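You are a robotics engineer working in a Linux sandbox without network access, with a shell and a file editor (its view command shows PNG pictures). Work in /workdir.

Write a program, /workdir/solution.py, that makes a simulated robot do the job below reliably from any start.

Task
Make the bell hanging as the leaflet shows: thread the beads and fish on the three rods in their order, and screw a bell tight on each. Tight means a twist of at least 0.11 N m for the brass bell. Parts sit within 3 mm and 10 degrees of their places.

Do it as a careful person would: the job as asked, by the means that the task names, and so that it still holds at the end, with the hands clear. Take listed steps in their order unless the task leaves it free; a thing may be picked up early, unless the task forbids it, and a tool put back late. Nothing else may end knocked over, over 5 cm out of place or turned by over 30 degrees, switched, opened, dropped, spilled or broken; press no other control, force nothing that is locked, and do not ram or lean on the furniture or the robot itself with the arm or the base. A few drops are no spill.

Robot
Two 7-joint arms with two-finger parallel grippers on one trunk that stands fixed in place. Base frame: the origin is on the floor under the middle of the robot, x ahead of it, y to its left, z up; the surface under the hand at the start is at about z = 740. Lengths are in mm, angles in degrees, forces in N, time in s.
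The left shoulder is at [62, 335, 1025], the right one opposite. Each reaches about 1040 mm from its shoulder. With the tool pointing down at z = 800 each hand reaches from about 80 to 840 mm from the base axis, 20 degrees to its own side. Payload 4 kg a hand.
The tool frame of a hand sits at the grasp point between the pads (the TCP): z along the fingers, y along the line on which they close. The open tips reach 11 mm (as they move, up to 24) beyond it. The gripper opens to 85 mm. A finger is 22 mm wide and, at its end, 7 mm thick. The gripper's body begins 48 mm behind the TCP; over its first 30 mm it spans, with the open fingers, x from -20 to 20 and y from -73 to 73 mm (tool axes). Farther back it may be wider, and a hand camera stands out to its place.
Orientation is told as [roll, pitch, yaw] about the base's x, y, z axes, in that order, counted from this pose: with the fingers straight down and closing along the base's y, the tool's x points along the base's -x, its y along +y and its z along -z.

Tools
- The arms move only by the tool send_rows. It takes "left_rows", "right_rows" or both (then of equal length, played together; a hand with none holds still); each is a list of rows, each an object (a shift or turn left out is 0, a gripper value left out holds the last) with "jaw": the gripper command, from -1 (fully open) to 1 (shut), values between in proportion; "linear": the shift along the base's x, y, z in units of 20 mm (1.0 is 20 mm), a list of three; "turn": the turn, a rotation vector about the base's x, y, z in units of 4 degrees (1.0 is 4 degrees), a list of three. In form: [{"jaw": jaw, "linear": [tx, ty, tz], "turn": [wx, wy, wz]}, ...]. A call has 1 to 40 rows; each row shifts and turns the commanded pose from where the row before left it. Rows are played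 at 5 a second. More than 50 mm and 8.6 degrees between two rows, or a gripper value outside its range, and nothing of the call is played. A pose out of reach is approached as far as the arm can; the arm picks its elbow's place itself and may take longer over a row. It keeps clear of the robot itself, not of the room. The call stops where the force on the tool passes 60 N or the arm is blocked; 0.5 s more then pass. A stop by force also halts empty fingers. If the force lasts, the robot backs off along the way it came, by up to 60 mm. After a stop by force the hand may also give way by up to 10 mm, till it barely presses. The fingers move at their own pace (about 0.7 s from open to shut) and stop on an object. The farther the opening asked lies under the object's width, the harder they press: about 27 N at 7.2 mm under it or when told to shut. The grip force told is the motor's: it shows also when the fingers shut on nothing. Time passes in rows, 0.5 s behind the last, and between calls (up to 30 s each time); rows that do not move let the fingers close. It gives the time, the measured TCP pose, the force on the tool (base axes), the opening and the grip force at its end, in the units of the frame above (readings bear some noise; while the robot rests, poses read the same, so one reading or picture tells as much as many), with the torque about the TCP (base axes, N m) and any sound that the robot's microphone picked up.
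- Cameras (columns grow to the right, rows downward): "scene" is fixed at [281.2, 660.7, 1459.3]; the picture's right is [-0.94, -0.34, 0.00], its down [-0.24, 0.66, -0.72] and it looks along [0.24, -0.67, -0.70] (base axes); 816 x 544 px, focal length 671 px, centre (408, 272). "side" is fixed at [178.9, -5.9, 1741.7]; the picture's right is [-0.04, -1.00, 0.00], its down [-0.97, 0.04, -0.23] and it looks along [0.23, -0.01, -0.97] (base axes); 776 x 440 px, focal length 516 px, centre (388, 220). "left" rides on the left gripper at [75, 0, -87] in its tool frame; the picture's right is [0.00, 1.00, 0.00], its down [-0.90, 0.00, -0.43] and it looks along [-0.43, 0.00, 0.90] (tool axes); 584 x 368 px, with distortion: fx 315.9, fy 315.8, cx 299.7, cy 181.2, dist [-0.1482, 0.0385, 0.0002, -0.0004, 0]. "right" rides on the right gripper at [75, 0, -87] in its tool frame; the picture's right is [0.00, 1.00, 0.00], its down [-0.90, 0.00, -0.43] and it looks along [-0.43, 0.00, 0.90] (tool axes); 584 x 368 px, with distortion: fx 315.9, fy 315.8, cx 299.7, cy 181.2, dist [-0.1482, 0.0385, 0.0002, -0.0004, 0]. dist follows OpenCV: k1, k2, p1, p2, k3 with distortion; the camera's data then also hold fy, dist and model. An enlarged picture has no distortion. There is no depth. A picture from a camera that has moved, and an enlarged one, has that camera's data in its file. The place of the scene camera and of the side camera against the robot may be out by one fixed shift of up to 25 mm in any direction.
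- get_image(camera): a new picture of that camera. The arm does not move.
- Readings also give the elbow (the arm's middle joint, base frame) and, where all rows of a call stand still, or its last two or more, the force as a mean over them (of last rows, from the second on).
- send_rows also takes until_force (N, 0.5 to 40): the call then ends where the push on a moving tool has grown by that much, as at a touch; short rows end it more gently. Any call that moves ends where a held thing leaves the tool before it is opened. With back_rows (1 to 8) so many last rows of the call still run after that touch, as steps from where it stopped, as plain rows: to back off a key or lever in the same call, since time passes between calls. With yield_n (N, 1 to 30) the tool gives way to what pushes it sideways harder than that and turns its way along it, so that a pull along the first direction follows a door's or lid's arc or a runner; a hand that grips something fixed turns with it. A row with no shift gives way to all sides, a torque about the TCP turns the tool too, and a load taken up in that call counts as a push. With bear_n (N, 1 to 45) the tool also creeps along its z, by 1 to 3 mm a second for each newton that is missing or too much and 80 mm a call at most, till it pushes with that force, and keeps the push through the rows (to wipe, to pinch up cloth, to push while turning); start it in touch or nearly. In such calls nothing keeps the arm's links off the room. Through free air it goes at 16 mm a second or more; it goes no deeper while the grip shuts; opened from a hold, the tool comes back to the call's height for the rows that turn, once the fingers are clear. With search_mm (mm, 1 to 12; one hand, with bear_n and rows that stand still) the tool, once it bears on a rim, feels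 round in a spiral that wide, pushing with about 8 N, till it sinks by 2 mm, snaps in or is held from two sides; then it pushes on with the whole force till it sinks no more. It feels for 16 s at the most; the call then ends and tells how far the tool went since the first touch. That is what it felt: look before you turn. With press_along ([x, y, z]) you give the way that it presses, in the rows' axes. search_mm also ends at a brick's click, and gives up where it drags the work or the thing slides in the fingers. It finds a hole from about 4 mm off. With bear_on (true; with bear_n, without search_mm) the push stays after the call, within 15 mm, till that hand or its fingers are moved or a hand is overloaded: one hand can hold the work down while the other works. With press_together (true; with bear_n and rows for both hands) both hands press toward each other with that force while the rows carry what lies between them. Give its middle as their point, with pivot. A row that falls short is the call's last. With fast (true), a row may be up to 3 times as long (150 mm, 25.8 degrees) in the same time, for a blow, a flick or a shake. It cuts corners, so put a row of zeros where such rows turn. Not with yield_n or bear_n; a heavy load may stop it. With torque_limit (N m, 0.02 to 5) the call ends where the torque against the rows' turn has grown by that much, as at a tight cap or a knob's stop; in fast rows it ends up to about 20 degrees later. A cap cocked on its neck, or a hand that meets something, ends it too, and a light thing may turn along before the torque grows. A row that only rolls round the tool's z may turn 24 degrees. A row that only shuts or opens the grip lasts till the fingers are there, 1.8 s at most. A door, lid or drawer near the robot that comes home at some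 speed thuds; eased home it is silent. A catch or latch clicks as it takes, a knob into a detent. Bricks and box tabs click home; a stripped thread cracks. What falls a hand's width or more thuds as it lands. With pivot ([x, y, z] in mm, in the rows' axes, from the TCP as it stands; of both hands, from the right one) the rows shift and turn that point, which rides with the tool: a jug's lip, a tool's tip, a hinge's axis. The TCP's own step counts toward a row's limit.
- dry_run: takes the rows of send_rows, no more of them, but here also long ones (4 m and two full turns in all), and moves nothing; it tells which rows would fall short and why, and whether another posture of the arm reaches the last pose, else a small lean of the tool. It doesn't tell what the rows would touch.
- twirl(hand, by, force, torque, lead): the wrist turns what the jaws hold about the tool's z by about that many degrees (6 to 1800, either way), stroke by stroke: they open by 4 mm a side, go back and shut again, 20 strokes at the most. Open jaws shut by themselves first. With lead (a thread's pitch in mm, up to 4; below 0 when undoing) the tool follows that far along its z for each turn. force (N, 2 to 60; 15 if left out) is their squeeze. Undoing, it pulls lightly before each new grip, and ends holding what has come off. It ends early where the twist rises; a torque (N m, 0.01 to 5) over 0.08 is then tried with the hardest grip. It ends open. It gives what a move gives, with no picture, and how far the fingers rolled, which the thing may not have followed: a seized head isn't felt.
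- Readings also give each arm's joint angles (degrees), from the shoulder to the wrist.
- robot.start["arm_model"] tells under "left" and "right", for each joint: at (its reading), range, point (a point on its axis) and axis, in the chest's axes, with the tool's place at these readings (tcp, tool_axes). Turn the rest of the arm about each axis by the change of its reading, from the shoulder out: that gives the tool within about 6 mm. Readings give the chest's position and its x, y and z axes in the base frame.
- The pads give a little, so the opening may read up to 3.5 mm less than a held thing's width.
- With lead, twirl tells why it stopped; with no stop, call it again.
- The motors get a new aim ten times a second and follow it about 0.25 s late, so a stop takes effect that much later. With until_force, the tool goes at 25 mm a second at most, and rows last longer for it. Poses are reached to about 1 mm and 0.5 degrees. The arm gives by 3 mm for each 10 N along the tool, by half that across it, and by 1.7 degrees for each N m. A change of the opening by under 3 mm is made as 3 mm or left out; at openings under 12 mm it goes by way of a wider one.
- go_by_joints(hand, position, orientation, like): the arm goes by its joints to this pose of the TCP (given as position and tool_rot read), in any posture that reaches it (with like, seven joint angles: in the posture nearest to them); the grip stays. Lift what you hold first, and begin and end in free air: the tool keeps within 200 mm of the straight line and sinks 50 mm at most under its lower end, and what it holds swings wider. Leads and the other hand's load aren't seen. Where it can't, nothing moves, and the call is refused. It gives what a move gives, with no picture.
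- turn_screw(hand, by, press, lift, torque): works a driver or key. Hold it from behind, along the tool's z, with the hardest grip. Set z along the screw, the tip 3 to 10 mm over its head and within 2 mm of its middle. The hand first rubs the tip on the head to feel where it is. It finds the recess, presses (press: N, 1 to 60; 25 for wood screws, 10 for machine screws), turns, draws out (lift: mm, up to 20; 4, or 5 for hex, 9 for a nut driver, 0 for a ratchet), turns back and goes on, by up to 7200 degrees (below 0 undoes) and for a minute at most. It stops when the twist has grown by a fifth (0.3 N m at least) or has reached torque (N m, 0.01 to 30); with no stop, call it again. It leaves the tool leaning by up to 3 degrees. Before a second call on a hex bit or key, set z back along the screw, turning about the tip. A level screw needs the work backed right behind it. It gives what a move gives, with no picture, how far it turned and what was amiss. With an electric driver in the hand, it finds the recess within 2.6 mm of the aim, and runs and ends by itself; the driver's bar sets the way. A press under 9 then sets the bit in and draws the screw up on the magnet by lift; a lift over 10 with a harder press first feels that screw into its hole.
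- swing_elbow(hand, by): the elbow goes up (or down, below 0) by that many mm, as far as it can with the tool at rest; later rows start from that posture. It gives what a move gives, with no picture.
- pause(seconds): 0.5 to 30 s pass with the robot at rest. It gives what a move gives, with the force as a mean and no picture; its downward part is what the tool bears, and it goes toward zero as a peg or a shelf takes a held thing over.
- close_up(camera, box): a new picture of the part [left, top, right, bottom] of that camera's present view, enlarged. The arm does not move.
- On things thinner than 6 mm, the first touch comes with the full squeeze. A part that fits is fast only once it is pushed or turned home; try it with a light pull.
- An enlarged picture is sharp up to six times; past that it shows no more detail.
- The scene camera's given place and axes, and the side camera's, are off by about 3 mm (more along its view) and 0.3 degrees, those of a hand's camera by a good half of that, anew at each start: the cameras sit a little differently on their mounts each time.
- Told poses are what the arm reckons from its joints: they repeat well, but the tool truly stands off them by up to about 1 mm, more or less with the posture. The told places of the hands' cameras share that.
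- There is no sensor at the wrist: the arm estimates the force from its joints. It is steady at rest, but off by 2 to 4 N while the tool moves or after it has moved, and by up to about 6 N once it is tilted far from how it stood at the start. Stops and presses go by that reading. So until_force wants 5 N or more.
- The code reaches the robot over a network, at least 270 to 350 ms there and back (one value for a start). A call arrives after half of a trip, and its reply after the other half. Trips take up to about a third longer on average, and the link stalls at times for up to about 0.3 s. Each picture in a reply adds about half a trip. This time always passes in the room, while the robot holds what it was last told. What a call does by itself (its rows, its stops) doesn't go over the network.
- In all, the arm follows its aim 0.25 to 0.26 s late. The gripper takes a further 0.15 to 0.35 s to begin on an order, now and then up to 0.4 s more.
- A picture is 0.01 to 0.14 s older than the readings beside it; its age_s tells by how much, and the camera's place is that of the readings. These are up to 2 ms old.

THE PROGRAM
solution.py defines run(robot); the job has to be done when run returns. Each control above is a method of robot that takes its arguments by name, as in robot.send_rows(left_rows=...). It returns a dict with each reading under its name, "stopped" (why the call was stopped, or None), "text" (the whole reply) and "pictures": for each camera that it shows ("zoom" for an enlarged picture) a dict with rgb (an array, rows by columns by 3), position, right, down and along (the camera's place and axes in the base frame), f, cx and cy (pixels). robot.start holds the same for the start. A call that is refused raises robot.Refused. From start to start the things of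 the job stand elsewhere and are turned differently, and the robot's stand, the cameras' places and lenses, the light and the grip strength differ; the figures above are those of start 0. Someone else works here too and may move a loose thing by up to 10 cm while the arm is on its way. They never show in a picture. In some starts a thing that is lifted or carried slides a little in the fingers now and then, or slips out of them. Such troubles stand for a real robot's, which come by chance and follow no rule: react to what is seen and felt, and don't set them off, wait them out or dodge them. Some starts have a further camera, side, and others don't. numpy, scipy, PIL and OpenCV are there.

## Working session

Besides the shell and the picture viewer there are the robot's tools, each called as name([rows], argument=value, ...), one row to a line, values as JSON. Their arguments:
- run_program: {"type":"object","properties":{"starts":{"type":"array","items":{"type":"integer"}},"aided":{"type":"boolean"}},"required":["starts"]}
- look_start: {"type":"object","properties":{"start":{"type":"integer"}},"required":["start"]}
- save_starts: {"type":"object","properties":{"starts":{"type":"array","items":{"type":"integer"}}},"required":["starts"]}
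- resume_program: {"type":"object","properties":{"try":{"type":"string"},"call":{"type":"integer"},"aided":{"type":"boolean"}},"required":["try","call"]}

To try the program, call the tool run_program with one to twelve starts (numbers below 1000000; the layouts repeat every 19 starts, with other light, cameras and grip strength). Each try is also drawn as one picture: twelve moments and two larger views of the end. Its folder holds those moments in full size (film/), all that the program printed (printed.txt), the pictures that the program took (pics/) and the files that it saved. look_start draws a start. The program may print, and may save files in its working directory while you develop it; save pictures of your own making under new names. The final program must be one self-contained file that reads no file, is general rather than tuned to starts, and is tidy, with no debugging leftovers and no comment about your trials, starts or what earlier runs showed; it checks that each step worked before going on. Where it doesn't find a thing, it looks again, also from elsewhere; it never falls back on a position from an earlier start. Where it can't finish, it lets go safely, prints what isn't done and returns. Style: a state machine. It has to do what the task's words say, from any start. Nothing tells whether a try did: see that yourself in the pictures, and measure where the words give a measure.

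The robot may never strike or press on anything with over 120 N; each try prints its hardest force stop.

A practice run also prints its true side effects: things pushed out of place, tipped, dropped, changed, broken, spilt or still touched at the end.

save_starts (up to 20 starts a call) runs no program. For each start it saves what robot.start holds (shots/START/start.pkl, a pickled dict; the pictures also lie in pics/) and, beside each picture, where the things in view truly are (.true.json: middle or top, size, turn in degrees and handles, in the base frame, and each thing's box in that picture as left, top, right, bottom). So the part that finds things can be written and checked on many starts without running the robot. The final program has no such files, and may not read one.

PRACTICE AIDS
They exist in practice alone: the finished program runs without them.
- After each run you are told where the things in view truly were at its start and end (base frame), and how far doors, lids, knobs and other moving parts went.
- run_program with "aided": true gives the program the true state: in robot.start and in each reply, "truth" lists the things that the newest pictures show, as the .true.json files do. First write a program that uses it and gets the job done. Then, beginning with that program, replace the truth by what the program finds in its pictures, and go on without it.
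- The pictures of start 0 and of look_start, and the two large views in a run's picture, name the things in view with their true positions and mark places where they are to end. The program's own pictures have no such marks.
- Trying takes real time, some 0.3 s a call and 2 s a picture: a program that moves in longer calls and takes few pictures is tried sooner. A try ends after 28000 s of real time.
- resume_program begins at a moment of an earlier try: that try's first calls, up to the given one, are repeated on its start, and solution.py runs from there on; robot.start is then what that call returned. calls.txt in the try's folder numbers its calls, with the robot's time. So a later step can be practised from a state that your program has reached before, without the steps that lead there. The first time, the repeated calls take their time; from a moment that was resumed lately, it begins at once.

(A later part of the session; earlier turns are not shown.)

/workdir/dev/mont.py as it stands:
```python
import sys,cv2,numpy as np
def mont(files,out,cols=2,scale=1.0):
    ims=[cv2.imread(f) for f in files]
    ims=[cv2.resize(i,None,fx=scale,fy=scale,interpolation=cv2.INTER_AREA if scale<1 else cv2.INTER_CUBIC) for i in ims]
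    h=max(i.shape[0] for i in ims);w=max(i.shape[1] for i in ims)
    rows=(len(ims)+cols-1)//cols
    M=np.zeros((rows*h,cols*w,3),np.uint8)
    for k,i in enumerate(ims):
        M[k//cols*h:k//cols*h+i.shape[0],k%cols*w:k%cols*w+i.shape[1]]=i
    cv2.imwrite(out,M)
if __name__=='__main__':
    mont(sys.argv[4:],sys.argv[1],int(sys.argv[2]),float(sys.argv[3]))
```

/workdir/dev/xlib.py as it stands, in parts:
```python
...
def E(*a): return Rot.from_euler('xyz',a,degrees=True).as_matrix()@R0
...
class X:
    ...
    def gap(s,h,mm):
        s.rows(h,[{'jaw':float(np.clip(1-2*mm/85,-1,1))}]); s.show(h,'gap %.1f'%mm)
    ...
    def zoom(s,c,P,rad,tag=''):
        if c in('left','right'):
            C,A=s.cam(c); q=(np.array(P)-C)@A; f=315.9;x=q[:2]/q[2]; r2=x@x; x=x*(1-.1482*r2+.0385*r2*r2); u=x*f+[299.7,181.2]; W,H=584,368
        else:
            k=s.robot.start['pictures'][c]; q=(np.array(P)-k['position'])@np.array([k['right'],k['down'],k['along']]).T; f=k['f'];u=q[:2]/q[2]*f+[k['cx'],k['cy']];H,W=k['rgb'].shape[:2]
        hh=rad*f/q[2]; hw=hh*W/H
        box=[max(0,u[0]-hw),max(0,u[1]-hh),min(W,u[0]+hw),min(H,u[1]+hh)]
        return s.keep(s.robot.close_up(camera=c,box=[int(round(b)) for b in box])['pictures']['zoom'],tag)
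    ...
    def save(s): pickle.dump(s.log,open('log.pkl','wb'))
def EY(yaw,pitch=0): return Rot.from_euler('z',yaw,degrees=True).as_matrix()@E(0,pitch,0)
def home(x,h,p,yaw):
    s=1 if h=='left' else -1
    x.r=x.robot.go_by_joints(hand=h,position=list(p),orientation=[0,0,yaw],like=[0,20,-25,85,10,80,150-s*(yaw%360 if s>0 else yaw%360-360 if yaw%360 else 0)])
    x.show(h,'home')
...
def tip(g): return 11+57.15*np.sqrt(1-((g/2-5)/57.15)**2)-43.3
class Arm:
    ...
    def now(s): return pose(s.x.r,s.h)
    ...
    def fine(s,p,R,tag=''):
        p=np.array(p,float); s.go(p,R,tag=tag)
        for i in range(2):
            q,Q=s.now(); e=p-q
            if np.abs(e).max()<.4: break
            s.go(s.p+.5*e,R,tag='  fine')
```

View /workdir/view/a.png

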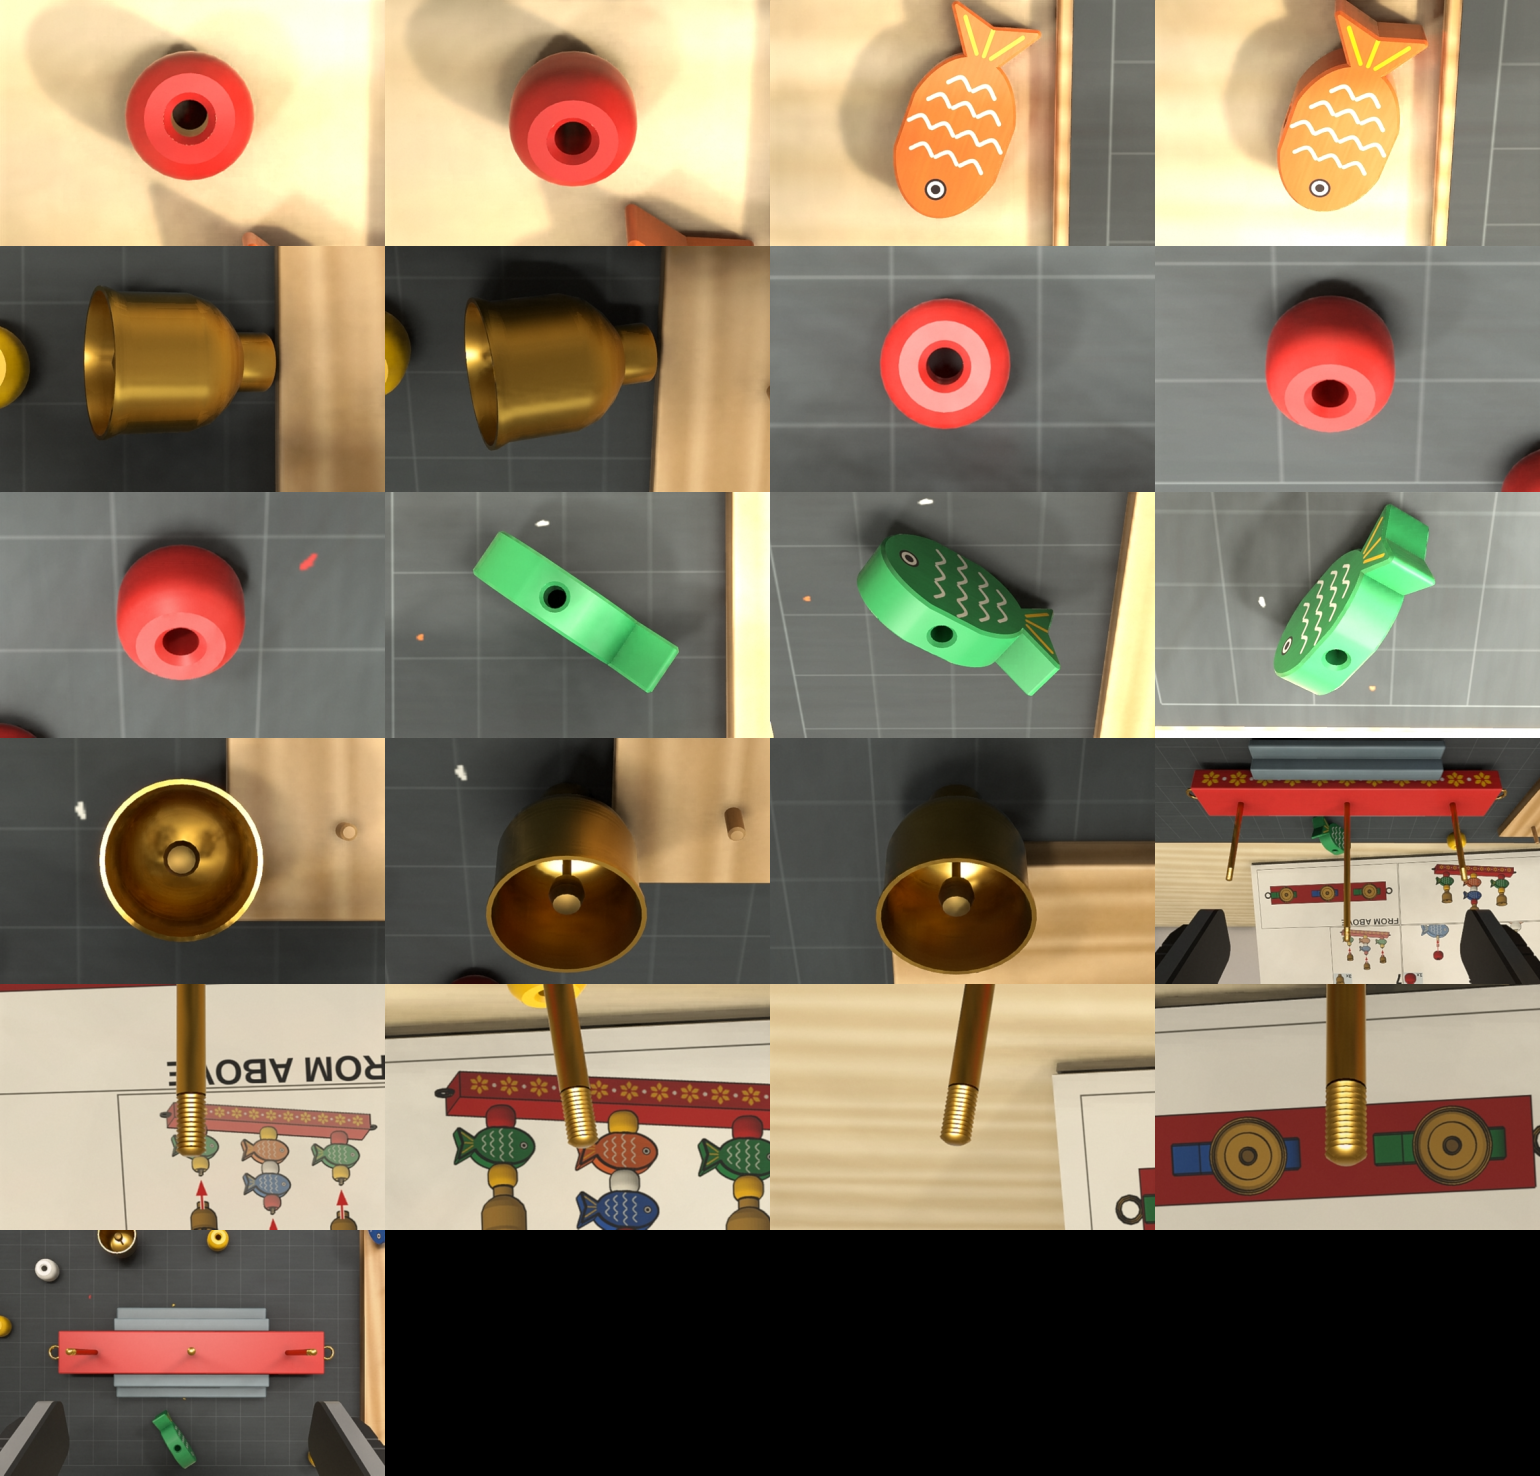

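View /workdir/view/b.png

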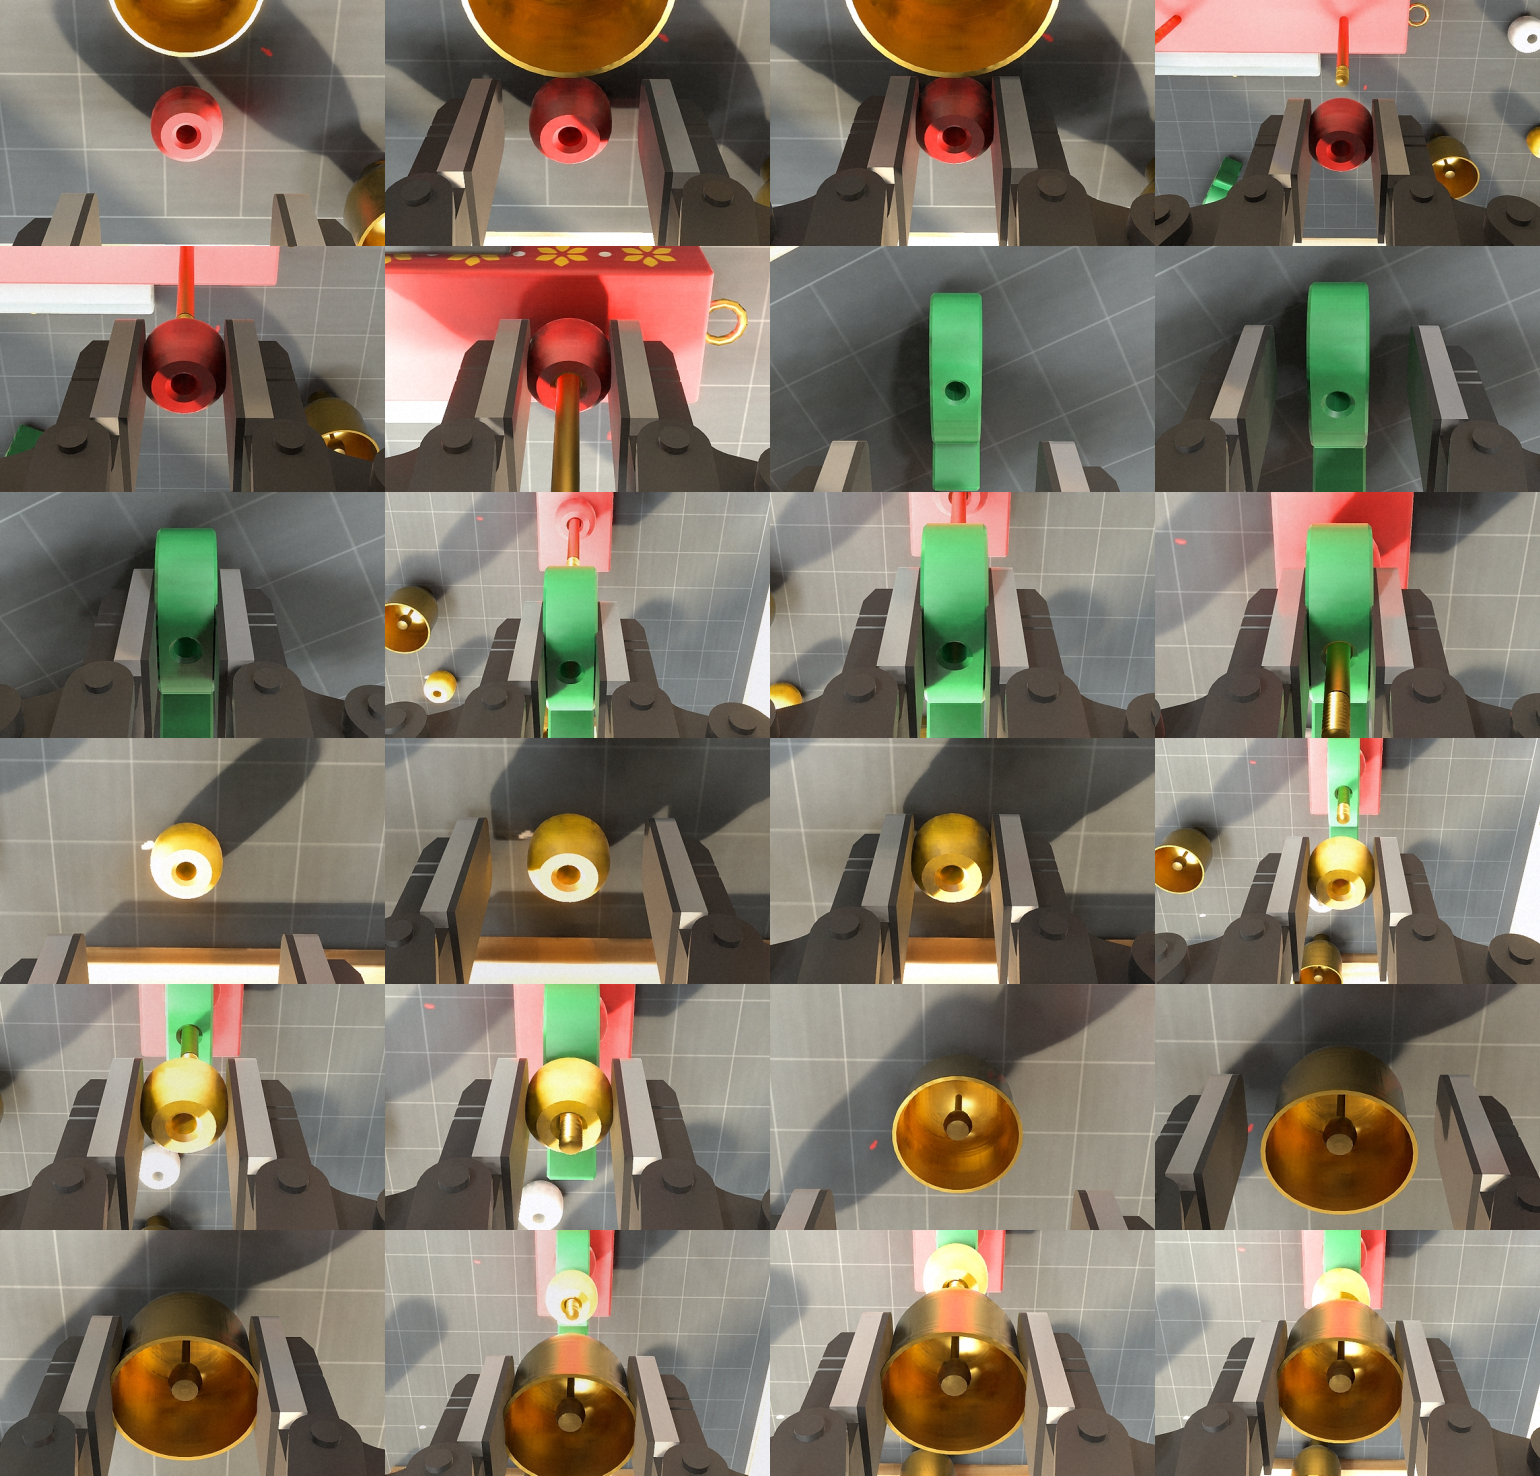

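```bash
cd /workdir; ls runs/002_start0/pics runs/003_start0/pics | tr '\n' ' '; cat dev/e1.py; echo; cat runs/003_start0/calls.txt | head -50; grep -h -o '"name": "bell[^}]*leaflet[^}]*}' -r shots/*/pics/*.true.json | sort | uniq | head; grep -h "leaflet" -r runs/*/ --include=*.json -l | head -3
```

```text
runs/002_start0/pics: 000_left.json 000_left.png 000_right.json 000_right.png 000_scene.json 000_scene.png 000_side.json 000_side.png 002_left.json 002_left.png 003_zoom.json 003_zoom.png 004_zoom.json 004_zoom.png 005_zoom.json 005_zoom.png 006_zoom.json 006_zoom.png 009_zoom.json 009_zoom.png 010_zoom.json 010_zoom.png 011_zoom.json 011_zoom.png 012_zoom.json 012_zoom.png  runs/003_start0/pics: 000_left.json 000_left.png 000_right.json 000_right.png 000_scene.json 000_scene.png 000_side.json 000_side.png 038_left.json 038_left.png 040_zoom.json 040_zoom.png 043_zoom.json 043_zoom.png 045_zoom.json 045_zoom.png 047_zoom.json 047_zoom.png 050_zoom.json 050_zoom.png 052_zoom.json 052_zoom.png 054_zoom.json 054_zoom.png 058_left.json 058_left.png 059_zoom.json 059_zoom.png 061_zoom.json 061_zoom.png def run(robot):
    x=X(robot)
    try: go(x,robot)
    finally: x.save()
def go(x,robot):
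    h='right'
    x.move('left',[450,330,1080],E(0,0,0))
    x.move(h,[450,-200,950],E(0,0,0))
    for d in ([0,0,0],[.3,0,0],[.3,0,0],[.3,0,0],[0,.3,0],[0,.3,0],[0,.3,0],[0,0,.3],[0,0,.3],[1,0,0],[-1,0,0],[0,1,0],[0,-1,0],[0,0,-2],[0,0,0],[0,0,0]):
        x.rows(h,[{'linear':list(np.array(d)/20)}]); x.show(h,str(d))
    for i in range(3): x.move(h,[450,-200,950],E(0,0,0))
    r=robot.dry_run(right_rows=[{'linear':[20,0,0]},{'turn':[0,0,-30]},{'linear':[-20,0,0]}]); print({k:v for k,v in r.items()})
    r=robot.dry_run(right_rows=[{'linear':[1,0,0]},{'turn':[0,0,30]},{'turn':[0,0,30]}]); print({k:v for k,v in r.items()})
    r=robot.pause(seconds=1); print(r['text']); print(list(r))
    # left camera looks at the right hand
    x.move(h,[450,-50,1000],E(0,0,90))
    x.move('left',[450,200,1100],E(0,0,0))
    x.move('left',[450,200,1100],E(0,0,90))
    Rl=Rot.from_euler('z',-90,degrees=True).as_matrix()
    r=robot.dry_run(left_rows=[{'turn':[0,0,45]}]); print(r['text'])
    x.rows('left',[{'turn':[0,0,2]}]*22+[{'turn':[0,0,1]}]); x.show('left')
    x.move('left',[450,250,1020],Rl@E(0,-55,0))
    x.pic('left','hand side')
    for g in (85,60,45,34,22,14,0):
        x.gap(h,g); x.zoom('left',[450,-50,1030],70,'hand gap %d'%g)
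    x.gap(h,85)
    x.move(h,[450,-50,1000],E(0,0,180))
    x.pic('left','hand side')
    x.zoom('left',[450,-50,1080],120,'hand 180')
    x.gap(h,22)
    x.zoom('left',[450,-50,1030],70,'hand 180')

1 2.4 s send_rows
2 4.3 s send_rows
3 5.4 s send_rows
4 6.5 s send_rows
5 7.5 s send_rows
6 8.7 s send_rows
7 9.8 s send_rows
8 10.9 s send_rows
9 12.0 s send_rows
10 13.2 s send_rows
11 14.3 s send_rows
12 15.3 s send_rows
13 16.5 s send_rows
14 17.6 s send_rows
15 18.7 s send_rows
16 19.8 s send_rows
17 20.9 s send_rows
18 22.0 s send_rows
19 23.1 s send_rows
20 24.1 s send_rows
21 25.2 s send_rows
22 25.6 s dry_run
23 26.1 s dry_run
24 27.9 s pause
25 31.4 s send_rows
26 33.3 s send_rows
27 36.6 s send_rows
28 37.1 s dry_run
29 42.6 s send_rows
30 44.9 s send_rows
31 45.4 s get_image
32 46.7 s send_rows
33 47.1 s close_up
34 49.0 s send_rows
35 49.4 s close_up
36 51.3 s send_rows
37 51.8 s close_up
38 53.4 s send_rows
39 53.8 s close_up
40 55.5 s send_rows
41 55.9 s close_up
42 57.5 s send_rows
43 57.9 s close_up
44 59.8 s send_rows
45 60.1 s close_up
46 62.4 s send_rows
47 63.6 s send_rows
48 64.0 s get_image
49 64.7 s close_up
50 66.8 s send_rows
"name": "bell hanging leaflet", "centre": [741.0, 20.0, 873.0], "size": [420.0, 193.0, 265.0], "yaw": -82.0, "tilt": 0, "foot_top_z": [740.0, 1005.0], "box": [184, 0, 422, 157]}
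"name": "bell hanging leaflet", "centre": [741.0, 20.0, 873.0], "size": [420.0, 193.0, 265.0], "yaw": -82.0, "tilt": 0, "foot_top_z": [740.0, 1005.0], "box": [407, 197, 606, 363]}
"name": "bell hanging leaflet", "centre": [741.0, 20.0, 873.0], "size": [420.0, 193.0, 265.0], "yaw": -82.0, "tilt": 0, "foot_top_z": [740.0, 1005.0], "box": [82, 87, 267, 420]}
"name": "bell hanging leaflet", "centre": [741.0, 20.0, 873.0], "size": [420.0, 193.0, 265.0], "yaw": -82.0, "tilt": 0, "foot_top_z": [740.0, 1005.0], "box": [99, 148, 455, 384]}
```

```bash
cd /workdir; python3 dev/mont.py view/a.png 3 0.9 runs/003_start0/pics/0{38_left,40_zoom,45_zoom,47_zoom,50_zoom,52_zoom,58_left,59_zoom,61_zoom}.png
```

```text
(no output)
```

View /workdir/view/a.png

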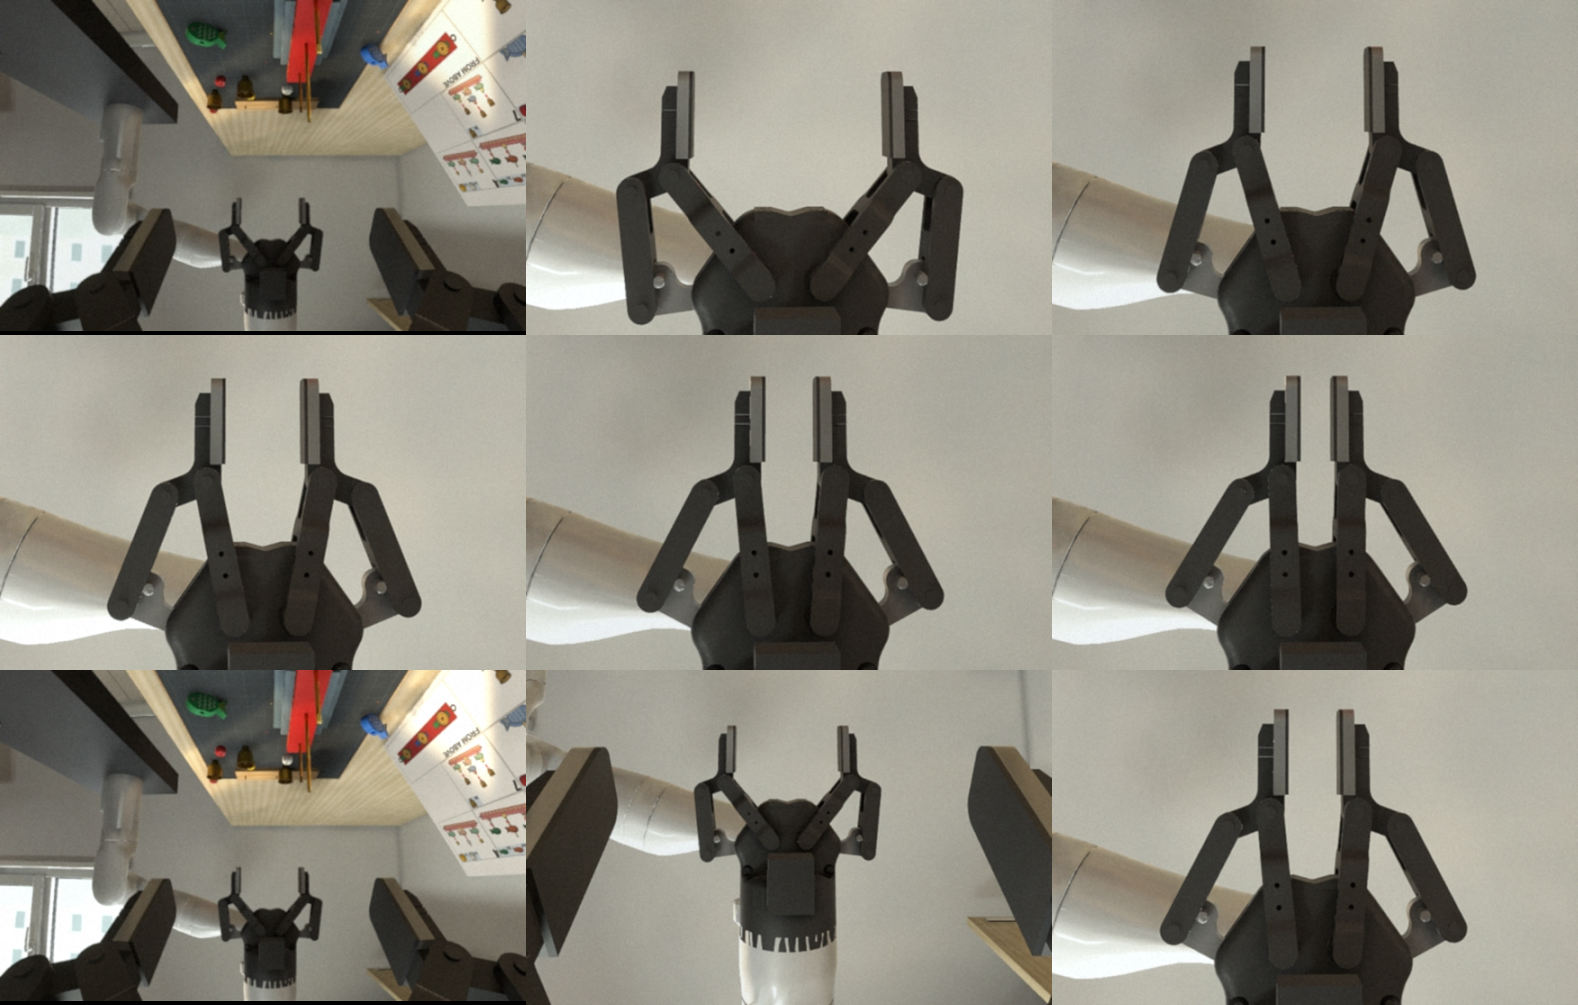

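```bash
cd /workdir; cat > dev/e5.py <<'E'
def run(robot):
    x=X(robot)
    try: go(x,robot)
    finally: x.save()
def go(x,robot):
    h='right'
    home(x,'left',[420,300,1080],90); home(x,'right',[420,-150,1000],0)
    a=Arm(x,'left')
    Rl=Rot.from_euler('z',-90,degrees=True).as_matrix()
    a.go([420,300,1080],EY(180)); a.go([420,300,1080],EY(270))
    a.go([420,280,1030],Rl@E(0,-60,0))
    x.gap(h,22)
    x.zoom('left',[420,-150,1100],150,'side')
    x.zoom('left',[420,-150,1050],85,'side')
    b=Arm(x,h); b.go([420,-150,1000],EY(-90)); x.zoom('left',[420,-150,1100],150,'front')
    x.zoom('left',[420,-150,1050],85,'front')
    b.go([420,-150,1000],EY(-180)); x.zoom('left',[420,-150,1100],150,'side2')
    # tolerance
    a.go([400,330,1050],EY(270)); a=b
    rod=np.array([500,-80,848.])
    def pick(P,yaw,op,tipz,w,tag):
        x.gap(h,op)
        a.go([P[0],P[1],930],EY(yaw)); z=748+tipz+tip(w)
        a.fine([P[0],P[1],z],EY(yaw)); x.gap(h,0); q=a.now()[0]
        a.go([P[0],P[1],940],quiet=True)
        return z-748,q
    def tol(off,yaw,errs,tag):
        for e in errs:
            p=rod+[e[0],e[1],off+3]
            a.go(p+[0,0,15],EY(yaw),quiet=True); a.go(p,quiet=True)
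            for i in range(2):
                d=p-a.now()[0]
                if np.abs(d).max()<.3: break
                a.go(a.p+.5*d,quiet=True)
            q=a.now()[0]; F0=np.array(x.r[h+'_ft_force'])
            a.go(a.p-[0,0,14],step=1.5,until_force=8,quiet=True)
            print(tag,e,'at',(q-p+[e[0],e[1],0])[:2],'depth %.1f'%(rod[2]+off-a.now()[0][2]),'end',(a.now()[0]-rod)[:2],'dF',np.array(x.r[h+'_ft_force'])-F0,(x.r['stopped'] or '')[:30])
            a.go(a.p+[0,0,25],step=5,quiet=True)
        r=robot.get_image(camera='side'); print([(t['name'][:8],t['centre'],t['yaw'],t['tilt']) for t in r['truth'] if abs(t['centre'][0]-500)<30 and abs(t['centre'][1])<120])
    errs=[(0,0),(1,0),(-1,0),(0,1),(0,-1),(2,0),(-2,0),(0,2),(0,-2),(3,0),(-3,0),(0,3),(0,-3)]
    off,q=pick([401,-147,768],-90,48,18,33,'bell'); a.go([rod[0],rod[1],940],EY(-90),quiet=True); tol(off,-90,errs,'bell')
    a.go([rod[0],rod[1],940],quiet=True); a.go([q[0],q[1],940],quiet=True); a.go(q); x.gap(h,48); a.go(q+[0,0,120],quiet=True)
    off,q=pick([353,-147,756.5],-180,36,1.5,20.6,'red'); a.go([rod[0],rod[1],940],EY(-180),quiet=True); tol(off,-180,errs,'bead')
E
cat dev/xlib.py dev/e5.py > solution.py
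```

```text
(no output)
```

run_program(starts=[0], aided=true)

```text
start 0: the program ran to its end; ended at 305 s after 192 calls; force stops 1, the hardest at 90 N; side effects: bh bead is still touched; picture: runs/008_start0/film.png
truly, at the start (base frame, mm): red barrel bead middle [353.0, -147.0, 756.0], turned -17.0 degrees; green fish middle [466.0, 285.0, 762.0], turned -152.0 degrees; yellow barrel bead middle [554.0, 112.0, 756.0], turned 0.0 degrees; yellow barrel bead middle [406.0, -217.0, 756.0], turned 138.0 degrees; orange fish middle [532.0, 342.0, 762.0], turned -52.0 degrees; white barrel bead middle [485.0, -190.0, 756.0], turned -90.0 degrees; blue fish middle [619.0, -42.0, 762.0], turned -36.0 degrees; red barrel bead middle [527.0, 272.0, 756.0], turned -75.0 degrees; red barrel bead middle [308.0, -305.0, 756.0], turned -56.0 degrees; green fish middle [359.0, 12.0, 762.0], turned -27.0 degrees; yellow barrel bead middle [616.0, 142.0, 756.0], turned 62.0 degrees; brass bell middle [401.0, -147.0, 768.0], turned 86.0 degrees; brass bell middle [483.0, -239.0, 768.0], turned 32.0 degrees; brass bell middle [330.0, -209.0, 768.0], turned 36.0 degrees; bell peg strip middle [465.0, -280.0, 757.0], turned -90.0 degrees; hanging bar middle [500.0, 10.0, 825.0], turned -90.0 degrees
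truly, at the end (base frame, mm): red barrel bead middle [495.0, -83.0, 868.0], turned -23.0 degrees; green fish middle [466.0, 285.0, 762.0], turned -152.0 degrees; yellow barrel bead middle [554.0, 112.0, 756.0], turned 0.0 degrees; yellow barrel bead middle [406.0, -217.0, 756.0], turned 138.0 degrees; orange fish middle [532.0, 342.0, 762.0], turned -52.0 degrees; white barrel bead middle [485.0, -190.0, 756.0], turned -90.0 degrees; blue fish middle [619.0, -42.0, 762.0], turned -36.0 degrees; red barrel bead middle [527.0, 272.0, 756.0], turned -75.0 degrees; red barrel bead middle [308.0, -305.0, 756.0], turned -56.0 degrees; green fish middle [359.0, 12.0, 762.0], turned -27.0 degrees; yellow barrel bead middle [616.0, 142.0, 756.0], turned 62.0 degrees; brass bell middle [405.0, -156.0, 854.0], turned 75.0 degrees; brass bell middle [483.0, -239.0, 768.0], turned 32.0 degrees; brass bell middle [330.0, -209.0, 768.0], turned 36.0 degrees; hanging bar middle [415.0, -66.0, 816.0], turned -97.0 degrees; bar holder middle [500.0, 11.0, 758.0], turned -90.0 degrees
pth -0.5 end [0.  2.9] dF [-1.8 -1.3  1. ] stopped in row 6 (right hand):
bell (0, -3) at [ 0.3 -2.8] depth -1.0 end [ 0.2 -2.7] dF [0.4 0.  3. ] stopped in row 6 (right hand):
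[('brass be', [500.0, -87.0, 900.0], 75.0, 8), ('hanging ', [508.0, -3.0, 850.0], -95.0, 8), ('bar hold', [500.0, 11.0, 758.0], -90.0, 0)]
 ->[ 401.  -147.4  790.2] t 163.9 [406.3, -145.0, 836.3] [1.0, 0.1, -90.1] F [0.6, 0.1, -1.2] T [-0.18, -0.04, 0.2] gap 44.4 10.9 stop stopped in row 4 (right hand): the force on the tool passed its limit 
gap 48.0 t 165.5 [405.5, -144.8, 835.4] [0.9, 0.0, -90.1] F [-0.9, 1.4, -0.1] T [-0.25, -0.15, 0.14] gap 48.4 0.0 stop 
gap 36.0 t 168.4 [400.0, -146.7, 909.7] [0.9, 0.1, -90.0] F [-1.0, -0.1, -1.5] T [-0.03, -0.19, -0.01] gap 36.3 0.0 stop 
 ->[ 353. -147.  930.] t 171.7 [352.1, -147.8, 928.6] [-0.3, -0.1, 179.9] F [1.2, -0.6, -3.2] T [0.07, 0.1, 0.11] gap 36.3 0.0 stop 
 ->[ 353.  -147.   774.1] t 173.4 [355.4, -146.4, 778.8] [-0.5, 1.6, 179.9] F [0.0, -1.6, 14.6] T [-0.12, -1.06, 0.06] gap 36.3 0.0 stop 
  fine ->[ 351.8 -147.3  771.8] t 174.5 [355.9, -146.2, 778.0] [-0.6, 2.0, 179.9] F [2.7, -1.2, 16.3] T [-0.24, -0.88, 0.08] gap 36.3 0.0 stop 
  fine ->[ 350.4 -147.7  769.8] t 175.7 [355.8, -146.0, 777.6] [-0.7, 2.1, 179.9] F [3.3, 0.3, 18.8] T [-0.46, -1.12, 0.13] gap 36.3 0.1 stop 
gap 0.0 t 177.2 [355.7, -145.9, 777.5] [-0.7, 2.1, 179.7] F [3.8, 0.1, 18.0] T [-0.46, -1.09, 0.1] gap 20.5 26.3 stop 
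bead (0, 0) at [-0.4  0. ] depth 11.6 end [-0.3  0. ] dF [-1.7 -0.8  1.2] 
bead (1, 0) at [ 0.5 -0.5] depth 12.4 end [ 0.6 -0.2] dF [-3.2  0.3 -1.1] 
bead (-1, 0) at [-0.9  0.5] depth 11.6 end [-1.3  0.2] dF [ 0.8 -1.4  0.8] 
bead (0, 1) at [0.1 0.8] depth 11.8 end [-0.3  0.7] dF [-1.7  0.5 -0.1] 
bead (0, -1) at [-0.4 -1.3] depth 11.6 end [-0.3 -1.1] dF [-0.2 -0.7  2.4] 
bead (2, 0) at [ 1.8 -0.4] depth 12.0 end [ 1.6 -0.1] dF [0.8 0.  0.4] 
bead (-2, 0) at [-2.2 -0.2] depth 11.7 end [-2.4 -0.2] dF [1.2 0.3 0.2] 
bead (0, 2) at [-0.5  1.5] depth 11.9 end [-0.2  1.7] dF [ 0.9 -0.9 -0.6] 
bead (0, -2) at [ 0.3 -2.2] depth 12.0 end [-0.3 -2.3] dF [1.  0.2 0.8] 
bead (3, 0) at [2.9 0.1] depth 11.5 end [ 3.4 -0.9] dF [ 1.4  0.1 -0.2] 
bead (-3, 0) at [-3.2 -0.2] depth 10.7 end [-3.1 -0.3] dF [ 1.7 -0.3  0.6] 
bead (0, 3) at [-0.4  2.6] depth 11.3 end [-0.2  2.9] dF [ 1.3 -1.4  0.9] 
bead (0, -3) at [-0.3 -3.4] depth 12.1 end [ 0.  -3.1] dF [1.4 2.6 1.3] 
[('red barr', [495.0, -83.0, 868.0], -23.0, 3), ('bar hold', [500.0, 11.0, 758.0], -90.0, 0)]
```

```bash
cd /workdir; grep -E "^bell \(|^\[" runs/008_start0/printed.txt; python3 dev/mont.py view/a.png 3 0.9 runs/008_start0/pics/*zoom.png
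```

```text
bell (0, 0) at [-0.1  0.2] depth 4.7 end [ 0.  -0.3] dF [2.7 0.6 1.7] stopped in row 10 (right hand)
bell (1, 0) at [0.5 0.1] depth 4.0 end [ 0.6 -0.2] dF [1.7 0.3 3.4] stopped in row 9 (right hand):
bell (-1, 0) at [-0.4 -0.1] depth 4.4 end [-0.6  0.2] dF [-1.9 -1.7  0.8] stopped in row 9 (right hand):
bell (0, 1) at [-0.4  0.8] depth -0.5 end [0.  1.6] dF [  2.9   2.5 -11.2] stopped in row 8 (right hand):
bell (0, -1) at [-0.5 -1.2] depth -1.0 end [ 0.1 -1.3] dF [1.8 0.8 1.1] stopped in row 7 (right hand):
bell (2, 0) at [1.8 0.2] depth -0.7 end [ 2.5 -0.2] dF [ 0.5 -1.   3.5] stopped in row 7 (right hand):
bell (-2, 0) at [-2.3  0.9] depth -0.7 end [-1.7  0.1] dF [0.7 1.4 0.3] stopped in row 7 (right hand):
bell (0, 2) at [-0.3  2.4] depth -0.5 end [-0.1  2.2] dF [ 0.   0.2 -1.1] stopped in row 7 (right hand):
bell (0, -2) at [-0.1 -1.5] depth -0.6 end [-0.1 -1.5] dF [ 0.1  0.8 -1.4] stopped in row 7 (right hand):
bell (3, 0) at [ 3.1 -0.1] depth -0.7 end [3.4 0.4] dF [1.9 0.2 2. ] stopped in row 7 (right hand):
bell (-3, 0) at [-3.3 -0.5] depth -0.8 end [-2.8  0.1] dF [-1.4  0.6 -0.6] stopped in row 7 (right hand):
bell (0, 3) at [-0.1  3.3] depth -0.5 end [0.  2.9] dF [-1.8 -1.3  1. ] stopped in row 6 (right hand):
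bell (0, -3) at [ 0.3 -2.8] depth -1.0 end [ 0.2 -2.7] dF [0.4 0.  3. ] stopped in row 6 (right hand):
[('brass be', [500.0, -87.0, 900.0], 75.0, 8), ('hanging ', [508.0, -3.0, 850.0], -95.0, 8), ('bar hold', [500.0, 11.0, 758.0], -90.0, 0)]
[('red barr', [495.0, -83.0, 868.0], -23.0, 3), ('bar hold', [500.0, 11.0, 758.0], -90.0, 0)]
```

View /workdir/view/a.png

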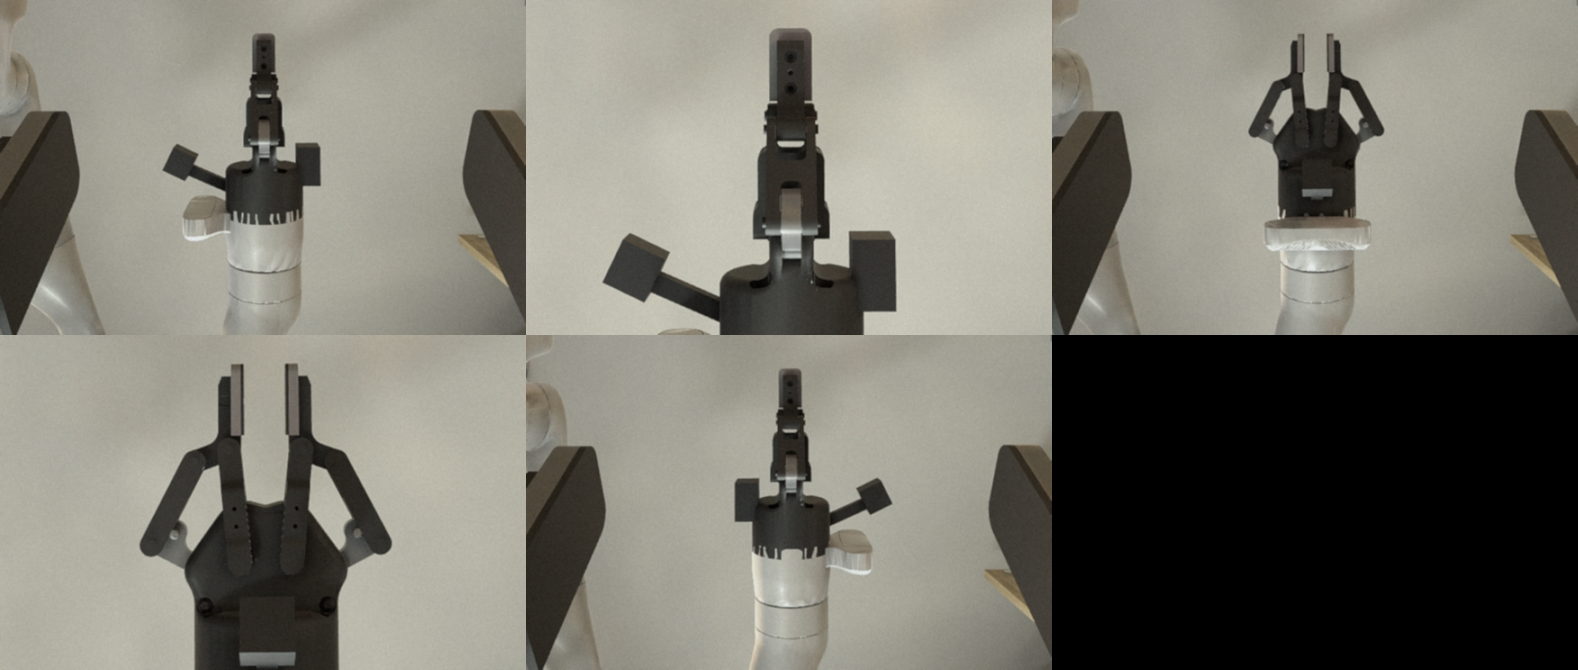

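```bash
cd /workdir; cp runs/008_start0/log.pkl dev/handlog.pkl; cat > dev/e6.py <<'E'
def run(robot):
    x=X(robot)
    try: go(x,robot)
    finally: x.save()
def go(x,robot):
    h='right'
    home(x,'left',[400,330,1050],180); home(x,'right',[400,-230,1000],-90)
    a=Arm(x,h)
    def truth():
        r=robot.get_image(camera='side'); print([(t['name'][:8],t['centre'],t['yaw'],t['tilt']) for t in r['truth'] if abs(t['centre'][0]-500)<30 and abs(t['centre'][1])<120])
    def pick(P,yaw,op,tipz,w,tag):
        x.gap(h,op)
        a.go([P[0],P[1],960],EY(yaw),quiet=True); z=748+tipz+tip(w)
        a.fine([P[0],P[1],z],EY(yaw)); x.gap(h,0); q=a.now()[0]
        a.go([P[0],P[1],960],quiet=True)
        return z-748,q
    def tol(rod,off,yaw,errs,tag,once=False):
        for e in errs:
            p=rod+[e[0],e[1],off+3]
            a.go(p+[0,0,15],EY(yaw),quiet=True); a.go(p,quiet=True)
            for i in range(2):
                d=p-a.now()[0]
                if np.abs(d).max()<.3: break
                a.go(a.p+.5*d,quiet=True)
            q=a.now()[0]; F0=np.array(x.r[h+'_ft_force'])
            a.go(a.p-[0,0,14],step=1.5,until_force=8,quiet=True)
            dep=rod[2]+off-a.now()[0][2]
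            print('T',tag,e,'at',(q-p+[e[0],e[1],0])[:2],'depth %.1f'%dep,'end',(a.now()[0]-rod)[:2],'dF',np.array(x.r[h+'_ft_force'])-F0,(x.r['stopped'] or '')[:30],x.r['text'][-60:] if 'heard' in x.r['text'] else '')
            x.zoom(h,a.now()[0]-[0,0,20],40,tag)
            if once and dep>2.5: break
            a.go(a.p+[0,0,25],step=5,quiet=True)
        truth()
    rod=np.array([500,-80,848.])
    off,q=pick([353,-147,756.5],-180,36,1.5,20.6,'red'); a.go([rod[0],rod[1],940],EY(-180),quiet=True)
    tol(rod,off,-180,[(1,0),(-1,0),(2,0),(-2,0),(3,0),(-3,0),(0,1),(0,-1),(0,2),(0,-2),(0,3),(0,-3),(0,0)],'bead',)
    tol(rod,off,-180,[(0,0)],'bead',True); x.gap(h,36); a.go(a.p+[0,0,90])
    off,q=pick([401,-147,768],-90,48,18,33,'bell'); a.go([rod[0],rod[1],960],EY(-90),quiet=True)
    tol(rod,off,-90,[(4,0),(-4,0),(3,0),(-3,0),(2.5,0),(-2.5,0),(2,0),(-2,0),(1.5,0),(-1.5,0),(1,0),(0,0)],'bell',True)
    x.gap(h,48); a.go(a.p+[0,0,70]); truth()
E
cat dev/xlib.py dev/e6.py > solution.py
```

```text
(no output)
```

run_program(starts=[0], aided=true)

```text
start 0: the program ran to its end; ended at 242 s after 162 calls; force stops 0; side effects: none; picture: runs/009_start0/film.png
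truly, at the start (base frame, mm): red barrel bead middle [353.0, -147.0, 756.0], turned -17.0 degrees; green fish middle [466.0, 285.0, 762.0], turned -152.0 degrees; yellow barrel bead middle [554.0, 112.0, 756.0], turned 0.0 degrees; yellow barrel bead middle [406.0, -217.0, 756.0], turned 138.0 degrees; orange fish middle [532.0, 342.0, 762.0], turned -52.0 degrees; white barrel bead middle [485.0, -190.0, 756.0], turned -90.0 degrees; blue fish middle [619.0, -42.0, 762.0], turned -36.0 degrees; red barrel bead middle [527.0, 272.0, 756.0], turned -75.0 degrees; red barrel bead middle [308.0, -305.0, 756.0], turned -56.0 degrees; green fish middle [359.0, 12.0, 762.0], turned -27.0 degrees; yellow barrel bead middle [616.0, 142.0, 756.0], turned 62.0 degrees; brass bell middle [401.0, -147.0, 768.0], turned 86.0 degrees; brass bell middle [483.0, -239.0, 768.0], turned 32.0 degrees; brass bell middle [330.0, -209.0, 768.0], turned 36.0 degrees; bell peg strip middle [465.0, -280.0, 757.0], turned -90.0 degrees; hanging bar middle [500.0, 10.0, 825.0], turned -90.0 degrees
truly, at the end (base frame, mm): red barrel bead middle [488.0, -44.0, 787.0], turned 92.0 degrees; green fish middle [466.0, 285.0, 762.0], turned -152.0 degrees; yellow barrel bead middle [554.0, 112.0, 756.0], turned 0.0 degrees; yellow barrel bead middle [406.0, -217.0, 756.0], turned 138.0 degrees; orange fish middle [532.0, 342.0, 762.0], turned -52.0 degrees; white barrel bead middle [485.0, -190.0, 756.0], turned -90.0 degrees; blue fish middle [619.0, -42.0, 762.0], turned -36.0 degrees; red barrel bead middle [527.0, 272.0, 756.0], turned -75.0 degrees; red barrel bead middle [308.0, -305.0, 756.0], turned -56.0 degrees; green fish middle [359.0, 12.0, 762.0], turned -27.0 degrees;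 yellow barrel bead middle [616.0, 142.0, 756.0], turned 62.0 degrees; brass bell middle [501.0, -84.0, 863.0], turned 62.0 degrees; brass bell middle [483.0, -239.0, 768.0], turned 32.0 degrees; brass bell middle [330.0, -209.0, 768.0], turned 36.0 degrees; hanging bar middle [500.0, 6.0, 825.0], turned -90.0 degrees; bar holder middle [500.0, 10.0, 758.0], turned -90.0 degrees
 ] depth 1.4 end [-0.3 -0.1] dF [-0.7 -0.2  3.1] stopped in row 7 (right hand): 
[('red barr', [500.0, -80.0, 881.0], -23.0, 9), ('hanging ', [500.0, 6.0, 825.0], -90.0, 0), ('bar hold', [500.0, 10.0, 758.0], -90.0, 0)]
gap 36.0 t 162.2 [499.2, -80.3, 897.6] [-0.3, 0.1, 179.6] F [-2.4, -0.9, -1.8] T [0.16, -0.47, 0.04] gap 36.1 0.0 stop 
 ->[499.7 -80.1 987.7] t 163.8 [499.8, -80.6, 988.2] [-0.3, 0.1, 179.6] F [-2.6, 0.0, -2.2] T [-0.32, -0.39, -0.02] gap 36.1 0.1 stop 
gap 48.0 t 165.3 [499.9, -80.3, 987.8] [-0.3, 0.1, 179.6] F [-2.5, 0.2, -2.3] T [-0.28, -0.38, -0.04] gap 48.0 0.2 stop 
 ->[ 401.  -147.   789.7] t 170.8 [400.8, -147.4, 789.2] [0.1, 0.0, -89.9] F [1.3, 0.2, -0.4] T [-0.08, 0.12, 0.13] gap 48.0 0.1 stop 
  fine ->[ 401.1 -146.8  789.9] t 171.9 [401.1, -147.4, 789.3] [0.2, 0.1, -89.9] F [1.2, 0.2, -0.3] T [-0.08, 0.12, 0.14] gap 48.0 0.0 stop 
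  fine ->[ 401.  -146.6  790.1] t 173.1 [401.1, -147.4, 789.3] [0.2, 0.1, -89.9] F [1.2, 0.0, -0.3] T [-0.05, 0.12, 0.14] gap 48.0 0.0 stop 
gap 0.0 t 174.6 [401.2, -147.3, 789.6] [0.1, 0.0, -89.9] F [0.4, -0.2, -1.4] T [-0.03, 0.05, 0.08] gap 33.2 26.6 stop 
T bell (4, 0) at [3.9 0.4] depth 1.5 end [4.  0.5] dF [ 1.4  0.7 -2. ] stopped in row 9 (right hand): 
T bell (-4, 0) at [-4.2 -0.1] depth 2.0 end [-3.7  0.2] dF [-0.3  0.3 -0.9] stopped in row 9 (right hand): 
T bell (3, 0) at [ 2.7 -0.6] depth 2.0 end [ 3.7 -0.3] dF [-0.8 -1.3  0. ] stopped in row 9 (right hand): 
T bell (-3, 0) at [-3.3  0. ] depth 2.2 end [-3.2  0.6] dF [-1.2  0.8  3.2] stopped in row 7 (right hand): 
T bell (2.5, 0) at [ 2.3 -0.2] depth 2.5 end [ 2.3 -0.5] dF [-2.  -0.1  1.1] stopped in row 8 (right hand): 
T bell (-2.5, 0) at [-2.3  0.2] depth 2.1 end [-2.1  0.5] dF [1.5 0.2 1.2] stopped in row 8 (right hand): 
T bell (2, 0) at [ 1.8 -0.7] depth 3.0 end [2.  0.1] dF [-1.8 -0.9 -0.7] stopped in row 9 (right hand): 
[('red barr', [488.0, -44.0, 787.0], 92.0, 96), ('brass be', [502.0, -81.0, 867.0], 77.0, 4), ('hanging ', [501.0, 6.0, 825.0], -90.0, 0), ('bar hold', [500.0, 10.0, 758.0], -90.0, 0)]
gap 48.0 t 240.1 [502.2, -79.8, 886.8] [-0.1, 0.0, -89.9] F [0.1, -0.9, -1.9] T [-0.12, 0.16, 0.0] gap 48.0 0.1 stop 
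 ->[502.  -79.9 956.7] t 241.4 [502.1, -79.9, 958.0] [0.1, 0.1, -89.9] F [-0.5, 0.9, -1.7] T [-0.15, -0.18, 0.13] gap 48.0 0.0 stop 
[('red barr', [488.0, -44.0, 787.0], 92.0, 96), ('brass be', [501.0, -84.0, 863.0], 62.0, 0), ('hanging ', [500.0, 6.0, 825.0], -90.0, 0), ('bar hold', [500.0, 10.0, 758.0], -90.0, 0)]
```

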